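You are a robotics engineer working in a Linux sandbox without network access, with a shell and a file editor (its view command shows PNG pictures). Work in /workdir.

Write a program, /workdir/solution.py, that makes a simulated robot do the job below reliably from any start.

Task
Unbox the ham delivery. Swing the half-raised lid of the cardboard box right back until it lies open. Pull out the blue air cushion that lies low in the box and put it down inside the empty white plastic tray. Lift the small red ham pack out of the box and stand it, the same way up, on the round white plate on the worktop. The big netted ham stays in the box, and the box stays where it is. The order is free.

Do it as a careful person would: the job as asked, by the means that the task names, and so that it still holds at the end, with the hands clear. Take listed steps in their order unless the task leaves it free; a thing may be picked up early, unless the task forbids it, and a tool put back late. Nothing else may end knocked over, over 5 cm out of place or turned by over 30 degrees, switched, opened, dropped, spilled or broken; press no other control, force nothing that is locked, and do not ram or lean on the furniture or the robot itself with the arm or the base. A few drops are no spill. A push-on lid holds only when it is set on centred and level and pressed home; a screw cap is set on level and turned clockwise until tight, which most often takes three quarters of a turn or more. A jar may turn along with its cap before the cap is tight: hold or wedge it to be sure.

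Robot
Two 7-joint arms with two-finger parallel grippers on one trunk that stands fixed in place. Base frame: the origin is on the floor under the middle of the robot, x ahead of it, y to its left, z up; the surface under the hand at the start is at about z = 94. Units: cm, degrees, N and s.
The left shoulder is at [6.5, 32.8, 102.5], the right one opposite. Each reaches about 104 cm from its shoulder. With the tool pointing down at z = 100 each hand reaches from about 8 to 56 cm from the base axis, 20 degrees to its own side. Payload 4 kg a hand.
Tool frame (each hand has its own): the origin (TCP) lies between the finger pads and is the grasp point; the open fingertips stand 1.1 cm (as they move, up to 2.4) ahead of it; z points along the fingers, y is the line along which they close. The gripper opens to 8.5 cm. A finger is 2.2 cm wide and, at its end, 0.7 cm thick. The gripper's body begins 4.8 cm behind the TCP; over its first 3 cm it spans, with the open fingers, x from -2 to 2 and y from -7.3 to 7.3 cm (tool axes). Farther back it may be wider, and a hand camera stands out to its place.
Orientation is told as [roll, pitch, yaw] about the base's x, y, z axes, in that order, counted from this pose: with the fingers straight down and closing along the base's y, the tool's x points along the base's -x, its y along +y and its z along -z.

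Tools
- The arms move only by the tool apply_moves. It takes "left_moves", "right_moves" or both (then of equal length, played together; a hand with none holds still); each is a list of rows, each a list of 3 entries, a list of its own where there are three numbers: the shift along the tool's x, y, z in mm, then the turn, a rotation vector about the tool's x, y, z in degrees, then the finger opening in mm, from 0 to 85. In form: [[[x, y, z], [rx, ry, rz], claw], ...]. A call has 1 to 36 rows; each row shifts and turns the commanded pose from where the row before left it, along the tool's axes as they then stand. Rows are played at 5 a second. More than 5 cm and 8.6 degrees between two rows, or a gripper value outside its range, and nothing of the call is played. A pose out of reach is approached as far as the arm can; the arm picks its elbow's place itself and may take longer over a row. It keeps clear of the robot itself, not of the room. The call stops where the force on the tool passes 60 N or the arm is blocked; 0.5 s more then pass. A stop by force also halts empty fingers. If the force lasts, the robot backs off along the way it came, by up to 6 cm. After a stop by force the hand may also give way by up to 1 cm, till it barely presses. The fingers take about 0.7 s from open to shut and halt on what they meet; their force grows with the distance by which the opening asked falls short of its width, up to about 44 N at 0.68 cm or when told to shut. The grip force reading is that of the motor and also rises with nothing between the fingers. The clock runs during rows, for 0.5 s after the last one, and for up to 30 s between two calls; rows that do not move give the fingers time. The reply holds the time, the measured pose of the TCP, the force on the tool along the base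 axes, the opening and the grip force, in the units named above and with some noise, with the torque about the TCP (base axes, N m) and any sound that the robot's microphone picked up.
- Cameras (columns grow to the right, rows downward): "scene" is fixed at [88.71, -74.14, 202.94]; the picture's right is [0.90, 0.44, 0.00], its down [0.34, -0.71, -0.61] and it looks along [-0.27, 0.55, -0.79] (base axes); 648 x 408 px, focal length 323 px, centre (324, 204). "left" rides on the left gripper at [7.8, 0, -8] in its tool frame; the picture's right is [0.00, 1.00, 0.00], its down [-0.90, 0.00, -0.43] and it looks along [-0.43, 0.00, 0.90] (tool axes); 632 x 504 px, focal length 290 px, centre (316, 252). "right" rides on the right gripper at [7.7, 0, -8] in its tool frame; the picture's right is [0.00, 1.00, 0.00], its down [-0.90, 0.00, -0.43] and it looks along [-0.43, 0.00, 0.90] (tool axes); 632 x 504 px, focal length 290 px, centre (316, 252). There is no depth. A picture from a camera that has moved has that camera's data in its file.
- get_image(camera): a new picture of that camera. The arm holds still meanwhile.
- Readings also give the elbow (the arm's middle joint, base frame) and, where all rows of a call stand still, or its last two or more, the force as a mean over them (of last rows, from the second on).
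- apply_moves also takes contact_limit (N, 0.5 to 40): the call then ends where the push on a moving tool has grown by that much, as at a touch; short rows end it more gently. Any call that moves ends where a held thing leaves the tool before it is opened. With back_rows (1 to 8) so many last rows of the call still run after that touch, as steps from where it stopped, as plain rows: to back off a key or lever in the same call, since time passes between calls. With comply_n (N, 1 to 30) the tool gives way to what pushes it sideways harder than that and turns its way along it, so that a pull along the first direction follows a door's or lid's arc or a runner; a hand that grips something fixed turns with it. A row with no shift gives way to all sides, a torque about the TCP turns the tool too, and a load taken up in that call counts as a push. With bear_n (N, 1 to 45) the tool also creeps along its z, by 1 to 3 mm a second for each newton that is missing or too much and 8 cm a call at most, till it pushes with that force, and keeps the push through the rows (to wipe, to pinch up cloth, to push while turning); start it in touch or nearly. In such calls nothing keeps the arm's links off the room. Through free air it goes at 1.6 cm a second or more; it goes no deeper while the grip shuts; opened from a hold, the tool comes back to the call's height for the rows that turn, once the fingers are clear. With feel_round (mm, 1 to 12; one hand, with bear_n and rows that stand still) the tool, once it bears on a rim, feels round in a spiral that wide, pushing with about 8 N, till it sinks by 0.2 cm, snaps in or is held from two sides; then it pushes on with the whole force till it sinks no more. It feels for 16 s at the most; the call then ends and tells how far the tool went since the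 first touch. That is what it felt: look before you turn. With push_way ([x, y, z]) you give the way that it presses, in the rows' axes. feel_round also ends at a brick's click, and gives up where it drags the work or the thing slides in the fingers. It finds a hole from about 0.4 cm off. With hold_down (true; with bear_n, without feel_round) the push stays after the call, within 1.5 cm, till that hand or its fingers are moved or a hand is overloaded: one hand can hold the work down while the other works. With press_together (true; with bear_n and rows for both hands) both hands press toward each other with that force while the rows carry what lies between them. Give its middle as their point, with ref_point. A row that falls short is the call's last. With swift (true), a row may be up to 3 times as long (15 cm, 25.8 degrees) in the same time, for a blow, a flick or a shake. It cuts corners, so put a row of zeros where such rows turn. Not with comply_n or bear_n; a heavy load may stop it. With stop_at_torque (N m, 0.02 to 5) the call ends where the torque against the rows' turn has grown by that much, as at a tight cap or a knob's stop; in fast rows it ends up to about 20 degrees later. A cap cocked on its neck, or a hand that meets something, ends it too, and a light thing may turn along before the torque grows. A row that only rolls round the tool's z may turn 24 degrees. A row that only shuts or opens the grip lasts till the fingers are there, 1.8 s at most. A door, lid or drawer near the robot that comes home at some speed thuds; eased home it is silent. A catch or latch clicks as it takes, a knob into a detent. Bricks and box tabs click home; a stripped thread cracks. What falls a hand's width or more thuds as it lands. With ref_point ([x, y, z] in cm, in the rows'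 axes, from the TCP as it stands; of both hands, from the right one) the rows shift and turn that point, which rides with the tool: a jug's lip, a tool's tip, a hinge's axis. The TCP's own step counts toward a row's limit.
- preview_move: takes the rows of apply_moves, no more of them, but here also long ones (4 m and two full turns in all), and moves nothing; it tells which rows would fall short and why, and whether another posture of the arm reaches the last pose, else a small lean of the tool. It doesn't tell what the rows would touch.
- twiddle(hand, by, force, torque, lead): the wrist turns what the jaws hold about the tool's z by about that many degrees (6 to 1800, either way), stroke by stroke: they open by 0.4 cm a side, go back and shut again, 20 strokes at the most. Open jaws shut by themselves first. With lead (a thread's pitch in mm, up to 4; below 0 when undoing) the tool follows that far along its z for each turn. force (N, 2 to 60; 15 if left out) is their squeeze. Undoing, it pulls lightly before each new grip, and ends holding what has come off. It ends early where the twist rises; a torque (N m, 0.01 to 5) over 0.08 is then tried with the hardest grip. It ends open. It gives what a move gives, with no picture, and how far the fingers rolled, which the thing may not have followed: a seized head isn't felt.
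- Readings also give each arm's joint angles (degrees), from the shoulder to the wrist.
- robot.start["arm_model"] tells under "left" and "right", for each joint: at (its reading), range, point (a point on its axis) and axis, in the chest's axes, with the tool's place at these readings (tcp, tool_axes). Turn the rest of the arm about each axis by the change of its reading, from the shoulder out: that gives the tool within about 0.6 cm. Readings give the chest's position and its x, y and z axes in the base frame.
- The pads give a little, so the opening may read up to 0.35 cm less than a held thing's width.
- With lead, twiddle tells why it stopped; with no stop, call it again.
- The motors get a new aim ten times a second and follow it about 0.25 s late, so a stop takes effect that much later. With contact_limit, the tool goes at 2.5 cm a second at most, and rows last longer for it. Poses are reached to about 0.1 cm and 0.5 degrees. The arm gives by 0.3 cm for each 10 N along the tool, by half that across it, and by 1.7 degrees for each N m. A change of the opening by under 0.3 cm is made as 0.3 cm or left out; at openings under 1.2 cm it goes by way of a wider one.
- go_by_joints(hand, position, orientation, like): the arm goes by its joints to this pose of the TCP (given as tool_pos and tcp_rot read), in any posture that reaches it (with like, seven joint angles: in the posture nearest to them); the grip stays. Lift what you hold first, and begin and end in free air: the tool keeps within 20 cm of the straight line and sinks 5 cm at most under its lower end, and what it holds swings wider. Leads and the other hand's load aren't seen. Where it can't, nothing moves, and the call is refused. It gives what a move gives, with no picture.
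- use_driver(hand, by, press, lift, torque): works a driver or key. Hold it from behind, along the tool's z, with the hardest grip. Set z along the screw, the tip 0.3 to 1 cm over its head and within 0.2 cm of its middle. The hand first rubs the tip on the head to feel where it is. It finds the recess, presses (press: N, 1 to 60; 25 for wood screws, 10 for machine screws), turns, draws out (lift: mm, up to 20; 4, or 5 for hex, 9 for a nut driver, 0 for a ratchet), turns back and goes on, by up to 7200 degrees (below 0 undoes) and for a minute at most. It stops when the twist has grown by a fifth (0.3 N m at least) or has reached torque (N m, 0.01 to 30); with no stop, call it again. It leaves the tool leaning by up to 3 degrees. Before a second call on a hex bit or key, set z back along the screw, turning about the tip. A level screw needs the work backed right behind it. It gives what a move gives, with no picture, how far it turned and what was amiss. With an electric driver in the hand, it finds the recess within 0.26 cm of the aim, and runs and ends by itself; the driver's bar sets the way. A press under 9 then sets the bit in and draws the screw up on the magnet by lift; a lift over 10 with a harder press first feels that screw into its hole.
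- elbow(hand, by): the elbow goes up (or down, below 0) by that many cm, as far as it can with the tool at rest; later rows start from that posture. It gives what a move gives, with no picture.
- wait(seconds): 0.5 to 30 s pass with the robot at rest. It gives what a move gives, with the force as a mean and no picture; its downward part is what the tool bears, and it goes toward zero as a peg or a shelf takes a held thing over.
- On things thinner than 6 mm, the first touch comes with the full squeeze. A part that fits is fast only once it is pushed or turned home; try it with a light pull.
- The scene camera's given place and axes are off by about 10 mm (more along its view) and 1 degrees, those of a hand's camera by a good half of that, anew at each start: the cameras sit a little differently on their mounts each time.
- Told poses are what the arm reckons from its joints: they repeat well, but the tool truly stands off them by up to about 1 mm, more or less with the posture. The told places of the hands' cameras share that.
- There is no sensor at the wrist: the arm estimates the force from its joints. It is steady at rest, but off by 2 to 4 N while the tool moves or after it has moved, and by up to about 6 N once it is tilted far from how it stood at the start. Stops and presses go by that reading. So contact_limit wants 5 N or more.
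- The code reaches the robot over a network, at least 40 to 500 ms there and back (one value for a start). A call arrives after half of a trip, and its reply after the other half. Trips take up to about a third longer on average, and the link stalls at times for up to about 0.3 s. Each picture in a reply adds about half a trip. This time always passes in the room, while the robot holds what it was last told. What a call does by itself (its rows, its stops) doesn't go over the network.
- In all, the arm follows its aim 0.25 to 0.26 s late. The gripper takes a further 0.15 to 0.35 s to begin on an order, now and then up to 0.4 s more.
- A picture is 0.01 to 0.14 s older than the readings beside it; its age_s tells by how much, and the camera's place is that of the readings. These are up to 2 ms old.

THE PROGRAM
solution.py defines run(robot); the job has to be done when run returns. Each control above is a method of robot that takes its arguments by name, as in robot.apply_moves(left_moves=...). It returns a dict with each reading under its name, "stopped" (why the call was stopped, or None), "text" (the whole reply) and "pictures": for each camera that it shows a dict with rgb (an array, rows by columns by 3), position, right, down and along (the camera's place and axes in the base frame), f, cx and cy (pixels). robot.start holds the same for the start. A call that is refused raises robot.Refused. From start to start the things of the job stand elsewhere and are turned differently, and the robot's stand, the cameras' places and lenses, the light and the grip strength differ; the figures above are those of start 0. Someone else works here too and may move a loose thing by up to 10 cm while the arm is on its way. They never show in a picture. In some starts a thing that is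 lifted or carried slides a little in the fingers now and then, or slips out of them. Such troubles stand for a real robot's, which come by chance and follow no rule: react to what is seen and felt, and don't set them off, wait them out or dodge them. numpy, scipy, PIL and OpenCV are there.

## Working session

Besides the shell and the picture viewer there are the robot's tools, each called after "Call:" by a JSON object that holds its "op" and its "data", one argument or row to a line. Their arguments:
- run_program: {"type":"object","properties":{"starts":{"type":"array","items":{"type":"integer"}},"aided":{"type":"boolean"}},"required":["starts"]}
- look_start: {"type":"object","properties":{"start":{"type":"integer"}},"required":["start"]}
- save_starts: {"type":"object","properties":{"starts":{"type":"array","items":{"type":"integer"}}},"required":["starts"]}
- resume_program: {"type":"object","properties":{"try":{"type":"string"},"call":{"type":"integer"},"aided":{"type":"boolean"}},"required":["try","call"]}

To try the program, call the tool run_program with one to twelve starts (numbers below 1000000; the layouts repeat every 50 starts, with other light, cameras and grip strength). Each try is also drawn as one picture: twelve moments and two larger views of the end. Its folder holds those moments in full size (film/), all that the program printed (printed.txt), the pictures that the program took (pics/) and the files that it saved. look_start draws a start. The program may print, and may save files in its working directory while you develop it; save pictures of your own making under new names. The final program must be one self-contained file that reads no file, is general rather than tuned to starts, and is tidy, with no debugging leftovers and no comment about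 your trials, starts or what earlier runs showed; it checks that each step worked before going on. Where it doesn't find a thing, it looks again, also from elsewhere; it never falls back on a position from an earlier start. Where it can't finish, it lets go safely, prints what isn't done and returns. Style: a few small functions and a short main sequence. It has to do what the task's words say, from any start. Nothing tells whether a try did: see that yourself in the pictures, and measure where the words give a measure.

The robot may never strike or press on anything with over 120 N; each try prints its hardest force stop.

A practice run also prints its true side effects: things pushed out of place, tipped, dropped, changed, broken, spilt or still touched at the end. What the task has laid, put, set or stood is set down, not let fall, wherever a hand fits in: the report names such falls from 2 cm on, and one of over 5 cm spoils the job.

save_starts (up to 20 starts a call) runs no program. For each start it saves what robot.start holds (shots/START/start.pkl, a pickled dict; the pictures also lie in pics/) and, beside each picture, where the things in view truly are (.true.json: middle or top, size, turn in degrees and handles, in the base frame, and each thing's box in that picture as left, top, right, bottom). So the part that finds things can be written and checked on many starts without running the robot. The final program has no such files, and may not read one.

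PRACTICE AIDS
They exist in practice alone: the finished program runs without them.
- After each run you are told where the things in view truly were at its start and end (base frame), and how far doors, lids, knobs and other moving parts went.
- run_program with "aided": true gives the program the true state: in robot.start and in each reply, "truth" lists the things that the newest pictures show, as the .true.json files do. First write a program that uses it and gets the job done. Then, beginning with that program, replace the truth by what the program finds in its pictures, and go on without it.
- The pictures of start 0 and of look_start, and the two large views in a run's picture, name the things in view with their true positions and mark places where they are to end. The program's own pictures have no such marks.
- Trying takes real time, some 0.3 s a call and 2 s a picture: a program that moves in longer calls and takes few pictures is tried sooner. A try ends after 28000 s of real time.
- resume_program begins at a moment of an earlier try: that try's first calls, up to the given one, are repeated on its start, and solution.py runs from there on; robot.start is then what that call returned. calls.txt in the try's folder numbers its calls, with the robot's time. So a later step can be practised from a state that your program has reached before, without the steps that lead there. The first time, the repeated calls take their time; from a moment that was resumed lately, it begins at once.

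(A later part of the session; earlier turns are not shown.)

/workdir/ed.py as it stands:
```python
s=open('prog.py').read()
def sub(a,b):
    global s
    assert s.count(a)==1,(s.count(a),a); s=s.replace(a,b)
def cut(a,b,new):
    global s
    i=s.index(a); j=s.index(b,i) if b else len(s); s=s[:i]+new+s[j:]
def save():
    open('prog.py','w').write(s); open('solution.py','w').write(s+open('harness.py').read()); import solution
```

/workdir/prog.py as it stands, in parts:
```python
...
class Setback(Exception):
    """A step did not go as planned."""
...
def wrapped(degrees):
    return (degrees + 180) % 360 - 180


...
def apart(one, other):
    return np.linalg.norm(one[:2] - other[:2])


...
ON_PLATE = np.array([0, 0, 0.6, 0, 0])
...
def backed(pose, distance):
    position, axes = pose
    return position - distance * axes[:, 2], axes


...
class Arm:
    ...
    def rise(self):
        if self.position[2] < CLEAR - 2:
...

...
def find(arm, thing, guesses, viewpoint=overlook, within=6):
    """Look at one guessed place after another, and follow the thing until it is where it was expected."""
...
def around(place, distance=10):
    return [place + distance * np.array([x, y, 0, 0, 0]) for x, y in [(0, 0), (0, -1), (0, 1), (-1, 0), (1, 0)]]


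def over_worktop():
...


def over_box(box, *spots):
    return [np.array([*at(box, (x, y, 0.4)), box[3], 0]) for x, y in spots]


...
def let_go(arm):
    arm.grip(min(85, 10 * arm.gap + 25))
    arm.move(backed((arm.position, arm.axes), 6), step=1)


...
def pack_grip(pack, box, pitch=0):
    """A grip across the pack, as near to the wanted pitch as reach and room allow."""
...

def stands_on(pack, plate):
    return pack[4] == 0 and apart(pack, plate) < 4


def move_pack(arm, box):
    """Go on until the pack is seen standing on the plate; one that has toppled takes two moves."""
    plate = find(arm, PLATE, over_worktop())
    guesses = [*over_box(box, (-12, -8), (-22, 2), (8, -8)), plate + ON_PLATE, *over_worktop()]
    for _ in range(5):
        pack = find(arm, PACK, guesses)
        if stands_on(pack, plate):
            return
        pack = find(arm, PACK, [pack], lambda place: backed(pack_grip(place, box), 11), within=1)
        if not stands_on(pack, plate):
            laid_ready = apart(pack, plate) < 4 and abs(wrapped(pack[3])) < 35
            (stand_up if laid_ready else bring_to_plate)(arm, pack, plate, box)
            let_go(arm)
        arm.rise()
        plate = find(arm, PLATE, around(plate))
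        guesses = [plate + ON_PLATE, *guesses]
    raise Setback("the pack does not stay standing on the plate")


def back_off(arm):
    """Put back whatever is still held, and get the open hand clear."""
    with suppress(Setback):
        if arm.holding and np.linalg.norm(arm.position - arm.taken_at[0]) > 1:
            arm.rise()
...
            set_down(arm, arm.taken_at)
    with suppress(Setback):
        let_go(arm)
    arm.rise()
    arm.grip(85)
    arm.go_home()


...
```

```bash
cd /workdir; python - <<'E'
from ed import *
cut('def stands_on','def back_off','''def move_pack(arm, box):
    """Go on until the pack is seen standing on the plate; one that has toppled takes two moves."""
    elsewhere = [*over_box(box, (-12, -8), (-22, 2), (0, -8)), *over_worktop()]
    plate = find(arm, PLATE, over_worktop())
    pack = find(arm, PACK, [elsewhere[0], plate + ON_PLATE, *elsewhere[1:]])
    for _ in range(4):
        pack = find(arm, PACK, [pack], lambda place: backed(pack_grip(place, box), 11), within=1)
        lies_ready = pack[4] > 0 and apart(pack, plate) < 4 and abs(wrapped(pack[3])) < 35
        (stand_up if lies_ready else bring_to_plate)(arm, pack, plate, box)
        let_go(arm)
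        arm.rise()
        plate = find(arm, PLATE, around(plate))
        pack = find(arm, PACK, [plate + ON_PLATE, *elsewhere])
        if pack[4] == 0 and apart(pack, plate) < 4:
            return
    raise Setback("the pack does not stay standing on the plate")


''')
sub('''    elsewhere = [*over_box(box, (-12, -8), (-22, 2), (0, -8)), *over_worktop()]
    plate = find(arm, PLATE, over_worktop())
    pack = find(arm, PACK, [elsewhere[0], plate + ON_PLATE, *elsewhere[1:]])
''','''    in_box = over_box(box, (-12, -8), (-22, 2), (0, -8))
    plate = find(arm, PLATE, over_worktop())
    pack = find(arm, PACK, [*in_box, plate + ON_PLATE, *over_worktop()])
''')
sub("[plate + ON_PLATE, *elsewhere]","[plate + ON_PLATE, *over_worktop()]")
save()
E
sed -n '/^# -* the things/,$p' prog.py; awk 'length>125' prog.py | wc -l; wc -l prog.py; python -m pyflakes prog.py 2>&1 | head
```

```text
# ---------------------------------------------------------------- the things

# looks: for each rest, the convex parts that show each tint, with the origin under the middle; blur: the coarsest
# search step; least: the contrast that counts as seen; span: how far around a guess it is looked for.
Thing = namedtuple("Thing", "name looks blur least span")

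HINGE = np.array([0, 15.5, 14.5])
FLAPS = [np.array([[32.4, -2.8, 1], [32.2, -36.8, -2.2], [31.3, -42.4, -4.9], [33.3, -40.9, -8.9], [34.4, -30.9, -11.2],
                   [33.1, -2.4, -12.5]]) * (side, 1, 1) for side in (-1, 1)]
CUSHION_ENDS = [np.array([[-2.1, -11.3, 0], [3.2, -12.3, 13.6], [-2.1, -4.5, 1.7], [1.9, -4.4, 8.4], [-1.9, -9.2, 6], [2.6, -8.9, 5.5]]),
                np.array([[-3.1, 13.9, 1.5], [3.5, 12.4, 14.2], [-2.5, 3.9, 2.2], [1.3, 5.3, 10.4], [-2.1, 8.1, 5.7], [1.9, 7.5, 5.8]])]
CUSHION_MIDDLE = np.vstack([CUSHION_ENDS[0][2:4], CUSHION_ENDS[1][2:4], [[-2.4, -0.5, 6.1], [1.6, 0.5, 5.3]]])
BODY = block((-31.7, 31.7), (-15.4, 15.4), (0, 14.3))
TUB = block((-20, 20), (-11.3, 11.3), (0, 4))

# The pack upright, then on each of its four sides with its top towards +y: its red part, its pale part,
# where it is gripped, and the roll at which the fingers lie flat on it.
Rest = namedtuple("Rest", "meat pale grip roll")
RESTS = [
    Rest([[-2.9, -2.9, 2.6], [2.8, -3.1, 2.2], [2.7, 3, 5.8], [-2.1, 4, 7], [-2.3, -4.4, 7.3], [2.9, -3.4, 6.6],
          [3.1, 2.7, 9.2], [-2.7, 3.9, 8.1], [-2.4, -3.1, 10.9], [3.2, -3, 8.9], [0.2, 2.5, 10.3], [-2.2, 4.4, 10]],
         [], (-0.15, -0.1, 6.9), -7),
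    Rest([[-3, -2.5, 4.5], [-1.3, -2.5, 7.8], [-3.7, 4.2, 0.1], [-1.3, 5.3, 6], [3.4, -1, 6.8], [3.9, -2.7, 6],
          [2.2, 3.5, 0.1], [4.1, 3.8, 5.7]],
         [[-0.1, -4.9, 6.3], [-0.1, 1, 7.6], [3.8, -4.6, 5.8], [2.6, 0.6, 6.7]], (0, 0, 4.7), 9),
    Rest([[-3.4, 0.8, 0.7], [-1.4, 0.7, 7.5], [-3.1, 4.4, 2.3], [-3.1, 1.2, 6.9], [2.6, 4.6, 0], [3, 2, 8.1], [2.7, 4.6, 8.1]],
         [[-3.2, -5.1, 3.6], [-0.9, -5.5, 4.8], [-3.5, -0.6, 3.4], [-3, 0.8, 7], [3.8, 0.6, 4.6], [3.1, -5.3, 5.6],
          [1.2, -5.8, 1.4], [2.9, 1.8, 8.1]], (0, 0, 4.6), 0),
    Rest([[-3.5, 3.2, 6.6], [2.6, 3.9, 6.9], [3.7, 1.4, 4.2], [-2, -3.3, 6.4], [-3.5, -3.2, 5.5], [-3.2, 3.9, 3.8],
          [3.2, 4.1, 0], [-3.8, 2.1, 4.4]],
         [[3.1, 1.1, 5.4], [3.7, 0.7, 4.5], [2.6, -5.2, 5.1], [-3.6, -4.4, 5.4], [-1.8, -5.9, 5.5]], (0, -2.6, 3.6), 0),
    Rest([[-1.9, 4.4, 7.1], [3.4, 3.5, 5.7], [-4.3, 3.5, 4.3], [0, -2.7, 6.3], [3.3, -2.5, 5.9], [-3.4, 4.9, 4.6],
          [2.8, 5.5, 5.6], [3.9, 1.7, 2.1]],
         [[-3.6, 2, 6.8], [-4.3, 3, 4.4], [-4.1, -4.8, 4.7], [2.6, -3.3, 7.4], [1.5, -5.5, 5.8]], (0, -2.8, 3.8), 0)]
PACK_LOOKS = [{tint: [np.array(part)] for tint, part in [(red, rest.meat), (cream, rest.pale)] if part} for rest in RESTS]

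FINGERS = Thing("fingers", [{grey: [block((-1.1, 1.1), (4.45 * side, 5.3 * side), (-2.6, 1.2)) for side in (-1, 1)]}],
                0.3, 0.2, (1.8, 1.5, 1.8, 0))
BOX = Thing("box", [{ochre: [BODY]}], 1, 0.3, (7, 7, 0, 5))
HALF_OPEN_BOX = BOX._replace(looks=[{ochre: [BODY, np.vstack(FLAPS) @ turn(X, -70).T + HINGE]}])
OPEN_LID = Thing("open lid", [{card: [flap @ turn(X, -198).T + HINGE for flap in FLAPS]}], 1, 0.22, (4, 4, 1, 4))
TRAY = Thing("tray", [{grey: [TUB]}], 2, 0.45, (14, 14, 0, 40))
PLATE = Thing("plate", [{grey: [np.column_stack([9.95 * CIRCLE, np.full(24, 1.9)])]}], 1.5, 0.42, (20, 20, 0, 0))
CUSHION = Thing("cushion", [{blue: [*CUSHION_ENDS, CUSHION_MIDDLE]}], 1.5, 0.25, (12, 10, 0, 20))
PACK = Thing("ham pack", PACK_LOOKS, 1, 0.37, (12, 12, 0, 180))

HAND = np.vstack([block((-1.1, 1.1), (-5.3, 5.3), (0, -2.5)), block((-2, 2), (-7.3, 7.3), (-4.8, -7.8)),
                  block((-5, 5), (-4, 4), (-8.5, -11)), block((6, 9.8), (-2.2, 2.2), (-6.5,))])


# ---------------------------------------------------------------- the arm

class Arm:
    def __init__(self, robot, side):
        self.robot, self.side = robot, side
        self.claw, self.taken_at = 85, None
        self.finger_views, self.mount_error = [], np.zeros(3)
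        self.note(robot.start)

    def note(self, reply):
        self.position = np.array(reply[f"{self.side}_tool_pos"])
        self.axes = Rotation.from_euler("xyz", reply[f"{self.side}_tcp_rot"], degrees=True).as_matrix() @ DOWN
        self.gap = reply[f"{self.side}_finger_gap"]
        if reply.get("stopped"):
            raise Setback(reply["stopped"])

    @property
    def holding(self):
        return self.gap > 0.8 and 10 * self.gap - self.claw > 2

    def follow(self, path, **options):
        """Play the path as rows, and make sure that the hand got to its end."""
        rows = [[(10 * axes.T @ (end - start)).tolist(), spin(axes, end_axes).tolist(), self.claw]
                for (start, axes), (end, end_axes) in zip(path, path[1:])]
        for first in range(0, len(rows), 36):
            self.note(self.robot.apply_moves(**{f"{self.side}_moves": rows[first:first + 36]}, **options))
        if np.linalg.norm(self.position - path[-1][0]) > 1.5:
            raise Setback("the hand fell short of its aim")

    def move(self, *poses, step=3.5, **options):
        """Go through the poses in straight lines, leaning where reach demands it."""
        here, *way = stepped([(self.position, self.axes), *poses], step)
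        self.follow(stepped([here, *(lean(*pose) for pose in way)], step), **options)

    def go_home(self):
        """Take up the posture, elbow high, from which the right arm reaches all of the work."""
        self.note(self.robot.go_by_joints(hand=self.side, position=[34, -45, 124], orientation=[0, 0, -90],
                                          like=[-20, 0, 0, 85, 0, 90, 70]))

    def grip(self, opening):
        self.claw = opening
        self.follow([(self.position, self.axes)] * 5)

    def rise(self):
        if self.position[2] < CLEAR - 2:
            self.move((above(self.position), self.axes), step=1.5)

    def look(self):
        """A picture from the hand camera, whose place on its mount is corrected by where it sees the open fingers."""
        picture = dict(self.robot.get_image(camera=self.side)["pictures"][self.side])
        if self.gap > 8.4 and len(self.finger_views) < 5:
            in_tool = {way: self.axes.T @ picture[way] for way in ("right", "down", "along")}
            self.finger_views.append({**picture, **in_tool, "position": self.axes.T @ (picture["position"] - self.position)})
            self.mount_error = fit(self.finger_views, FINGERS, np.zeros(4))[0][:3]
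        picture["position"] = picture["position"] - self.axes @ self.mount_error
        return picture


# ---------------------------------------------------------------- finding and handling

def find(arm, thing, guesses, viewpoint=overlook, within=6):
    """Look at one guessed place after another, and follow the thing until it is where it was expected."""
    for guess in guesses:
        for _ in range(4):
            arm.move(viewpoint(guess), step=2.5)
            place, score = fit([arm.look()], thing, guess)
            if score < thing.least:
                break
            if apart(place, guess) < within and place[4] == guess[4]:
                return place
            guess = place
    raise Setback(f"the {thing.name} was not found")


def around(place, distance=10):
    return [place + distance * np.array([x, y, 0, 0, 0]) for x, y in [(0, 0), (0, -1), (0, 1), (-1, 0), (1, 0)]]


def over_worktop():
    return [np.array([x, y, WORKTOP, 0, 0]) for x, y in [(40, -10), (40, -35), (62, -45), (40, 10)]]


def over_box(box, *spots):
    return [np.array([*at(box, (x, y, 0.4)), box[3], 0]) for x, y in spots]


def from_scene(robot, thing):
    """A first, rough place for a large thing, from the fixed camera."""
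    picture = robot.get_image(camera="scene")["pictures"]["scene"]
    return fit([picture], thing._replace(blur=3, span=(35, 45, 0, 30)), (65, -20, WORKTOP, 0))[0]


def take(arm, pose, opening, *way_up):
    """Slide the open fingers over a thing, close them to the opening and lift it; it has to stay in the grip."""
    arm.move(backed(pose, 6))
    arm.move(pose, step=1, contact_limit=8)
    arm.grip(opening)
    while 45 < arm.claw > 10 * arm.gap - 5:
        arm.grip(arm.claw - 5)
    arm.taken_at, width = pose, arm.gap
    if not arm.holding or 10 * width > opening + 30:
        raise Setback("the grip missed")
    arm.move(*way_up, step=1.5)
    if not arm.holding or arm.gap < width - 0.3:
        raise Setback("the thing slid in the fingers")


def set_down(arm, pose):
    """Lower the held thing until its support stops it."""
    position, axes = pose
    arm.move((position + 6 * Z, axes), step=1.5)
    for _ in range(4):
        height = arm.position[2]
        with suppress(Setback):
            arm.move((position - 2 * Z, axes), step=0.4, contact_limit=6)
        if height - arm.position[2] < 0.6 or not arm.holding:
            break


def let_go(arm):
    arm.grip(min(85, 10 * arm.gap + 25))
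    arm.move(backed((arm.position, arm.axes), 6), step=1)


# ---------------------------------------------------------------- the steps

def find_box(arm):
    def viewpoint(box):
        return at(box, (-40, -22.5, 32)), turn(Z, box[3] - 25) @ turn(X, 50) @ ACROSS

    return find(arm, BOX, around(from_scene(arm.robot, HALF_OPEN_BOX), 6), viewpoint, within=4)


def open_lid(arm, watcher, box):
    """Push the lid's inside round the hinge with the shut fingers until it falls back."""
    axes = turn(Z, box[3]) @ frame(np.array([0.55, 0.8, -0.3]), -Z)
    arc = [(at(box, HINGE + turn(X, -angle) @ (-16, -19, 0)), axes) for angle in range(50, 121, 10)]
    arm.claw = 0
    arm.move((at(box, (-28, -20.5, 30)), axes))
    arm.move(*arc, step=2)
    arm.move(arc[1])
    arm.claw = 85
    arm.move(overlook(at(box, (-25, -5, 0))))
    if fit([watcher.look()], OPEN_LID, box)[1] < OPEN_LID.least:
        raise Setback("the lid does not lie open")


def cushion_grip(cushion):
    return at(cushion, (2.3, -9.2, 11.1)), turn(Z, cushion[3]) @ turn(Y, 8) @ turn(X, 30) @ ACROSS


def over_tray(tray, tilt, sideways, height):
    """The pose that holds the cushion along the tray, tilted from upright towards lying."""
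    axes = turn(Z, tray[3]) @ turn(Y, 5) @ turn(Z, -84) @ turn(Y, tilt + 8) @ turn(X, 30) @ ACROSS
    return at(tray, (-5.2, sideways, height)), axes


def cushion_in_tray(picture, tray):
    is_blue = tinted(picture, blue) > 0.8
    outline = outlines(picture, TUB, tray[None, :4])[0].astype("i4")
    inside = cv2.fillConvexPoly(np.zeros(is_blue.shape, "u1"), outline, 1) > 0
    return is_blue[inside].mean() > 0.18 and is_blue[~inside].sum() < 0.1 * is_blue[inside].sum()


def move_cushion(arm, box):
    tray = find(arm, TRAY, [from_scene(arm.robot, TRAY), *over_worktop()])
    cushion = find(arm, CUSHION, over_box(box, (-22, 0), (-10, -4), (-30, -6)))
    arm.claw = 45
    cushion = find(arm, CUSHION, [cushion], lambda place: (at(place, (2.5, -10, 21)), turn(X, 30) @ ACROSS), within=1.5)
    take(arm, cushion_grip(cushion), 0, (at(cushion, (1.3, -10, 29)), turn(X, 30) @ ACROSS))
    tray = find(arm, TRAY, around(tray), lambda place: overlook(place, 36))
    arm.move(over_tray(tray, 10, 0, 28), step=2.5)
    arm.move(over_tray(tray, 55, -2.8, 13), step=1.5)
    arm.move(over_tray(tray, 55, -3, 8), step=1, contact_limit=8)
    let_go(arm)
    arm.move(over_tray(tray, 15, -5, 24))
    arm.claw = 85
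    tray = find(arm, TRAY, around(tray))
    if not cushion_in_tray(arm.look(), tray):
        raise Setback("the cushion does not lie inside the tray")


def room(pose, box):
    """How far the open hand keeps from the box's walls and from the big ham."""
    points = seen_from(box, pose[0] + HAND @ pose[1].T)
    outside = np.max(np.abs(points[:, :2]) - (31.4, 15.2), 1)
    to_wall = np.maximum(np.sign(outside[:8].mean()) * outside, points[:, 2] - 14.3)
    to_ham = 7 * (np.linalg.norm((points - (6, 3.8, 6.4)) / (24, 10.5, 6.6), axis=1) - 1)
    return min(to_wall.min(), to_ham.min())


def pack_grip(pack, box, pitch=0):
    """A grip across the pack, as near to the wanted pitch as reach and room allow."""
    rest, grips = RESTS[int(pack[4])], []
    for flip, tip, roll in itertools.product((0, 180), range(-24, 25, 4), range(-28, 29, 4)):
        axes = turn(Z, pack[3]) @ turn(Y, rest.roll + roll) @ turn(X, pitch + tip) @ turn(Z, flip) @ ACROSS
        pose, yaw = (at(pack, rest.grip), axes), wrapped(pack[3] + flip)
        if -170 < yaw < 60 and reachable(*pose):
            grips.append((min(room(pose, box), 2) - np.hypot(tip, roll) / 20 - abs(yaw) / 200, pose))
    if not grips:
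        raise Setback("the pack is out of reach")
    return max(grips, key=lambda grip: grip[0])[1]


def bring_to_plate(arm, pack, plate, box):
    """Carry the pack to the plate and set it down as it rested; if it lies, then with its top to the left."""
    rest = RESTS[int(pack[4])]
    position, axes = pack_grip(pack, box)
    to_room = np.clip(at(box, (-17, -8, 0)) - position, -6, 6) * (1, 1, 0)
    take(arm, (position, axes), 62, (position + to_room / 4 + 10 * Z, axes), (above(position + to_room), axes))
    past_pack = (3 * rest.grip[1] - 11) * Y
    plate = find(arm, PLATE, around(plate), lambda place: (above(place) + past_pack, ACROSS), within=3)
    _, closing, along = (turn(Z, -pack[3]) @ axes).T
    closing = turn(Y, rest.roll) @ X * np.sign(closing[0])
    axes = turn(Z, 15) @ frame(along - along @ closing * closing, closing)
    arm.move((above(plate), axes))
    set_down(arm, (plate[:3] + rest.grip + (-0.3, 0, 0.6), axes))


def stand_up(arm, pack, plate, box):
    """Grip the lying pack slantwise from its top end, give it a quarter turn and stand it on the plate."""
    rest = RESTS[int(pack[4])]
    position, axes = pack_grip(pack, box, -25)
    take(arm, (position, axes), 62, (position + 10 * Z, axes))
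    position = plate[:3] + turn(X, 90) @ rest.grip + (0, 3.5, 6.2)
    axes = turn(X, 90) @ turn(Y, -rest.roll) @ turn(Z, -pack[3]) @ axes
    arm.move((position + 9 * Z, axes))
    set_down(arm, (position, axes))


def move_pack(arm, box):
    """Go on until the pack is seen standing on the plate; one that has toppled takes two moves."""
    in_box = over_box(box, (-12, -8), (-22, 2), (0, -8))
    plate = find(arm, PLATE, over_worktop())
    pack = find(arm, PACK, [*in_box, plate + ON_PLATE, *over_worktop()])
    for _ in range(4):
        pack = find(arm, PACK, [pack], lambda place: backed(pack_grip(place, box), 11), within=1)
        lies_ready = pack[4] > 0 and apart(pack, plate) < 4 and abs(wrapped(pack[3])) < 35
        (stand_up if lies_ready else bring_to_plate)(arm, pack, plate, box)
        let_go(arm)
        arm.rise()
        plate = find(arm, PLATE, around(plate))
        pack = find(arm, PACK, [plate + ON_PLATE, *over_worktop()])
        if pack[4] == 0 and apart(pack, plate) < 4:
            return
    raise Setback("the pack does not stay standing on the plate")


def back_off(arm):
    """Put back whatever is still held, and get the open hand clear."""
    with suppress(Setback):
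        if arm.holding and np.linalg.norm(arm.position - arm.taken_at[0]) > 1:
            arm.rise()
            arm.move((above(arm.taken_at[0]), arm.taken_at[1]), step=2.5)
            set_down(arm, arm.taken_at)
    with suppress(Setback):
        let_go(arm)
    arm.rise()
    arm.grip(85)
    arm.go_home()


def attempt(arm, task, step, *arguments):
    """Do a step, starting it afresh after a setback; say so if it stays undone."""
    for _ in range(5):
        try:
            step(arm, *arguments)
            return True
        except (Setback, arm.robot.Refused) as setback:
            reason = setback
            back_off(arm)
    print(f"Not done: {task} ({reason}).")
    return False


def run(robot):
    arm, watcher = Arm(robot, "right"), Arm(robot, "left")
    try:
        watcher.follow(stepped([(watcher.position, watcher.axes), LOOKOUT], 3.5))
        arm.go_home()
        box = find_box(arm)
        if attempt(arm, "opening the lid", open_lid, watcher, box):
            attempt(arm, "laying the cushion in the tray", move_cushion, box)
            attempt(arm, "standing the ham pack on the plate", move_pack, box)
    except (Setback, robot.Refused) as setback:
        print(f"The job is not finished: {setback}.")
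3
535 prog.py
python3.13: No module named pyflakes
```

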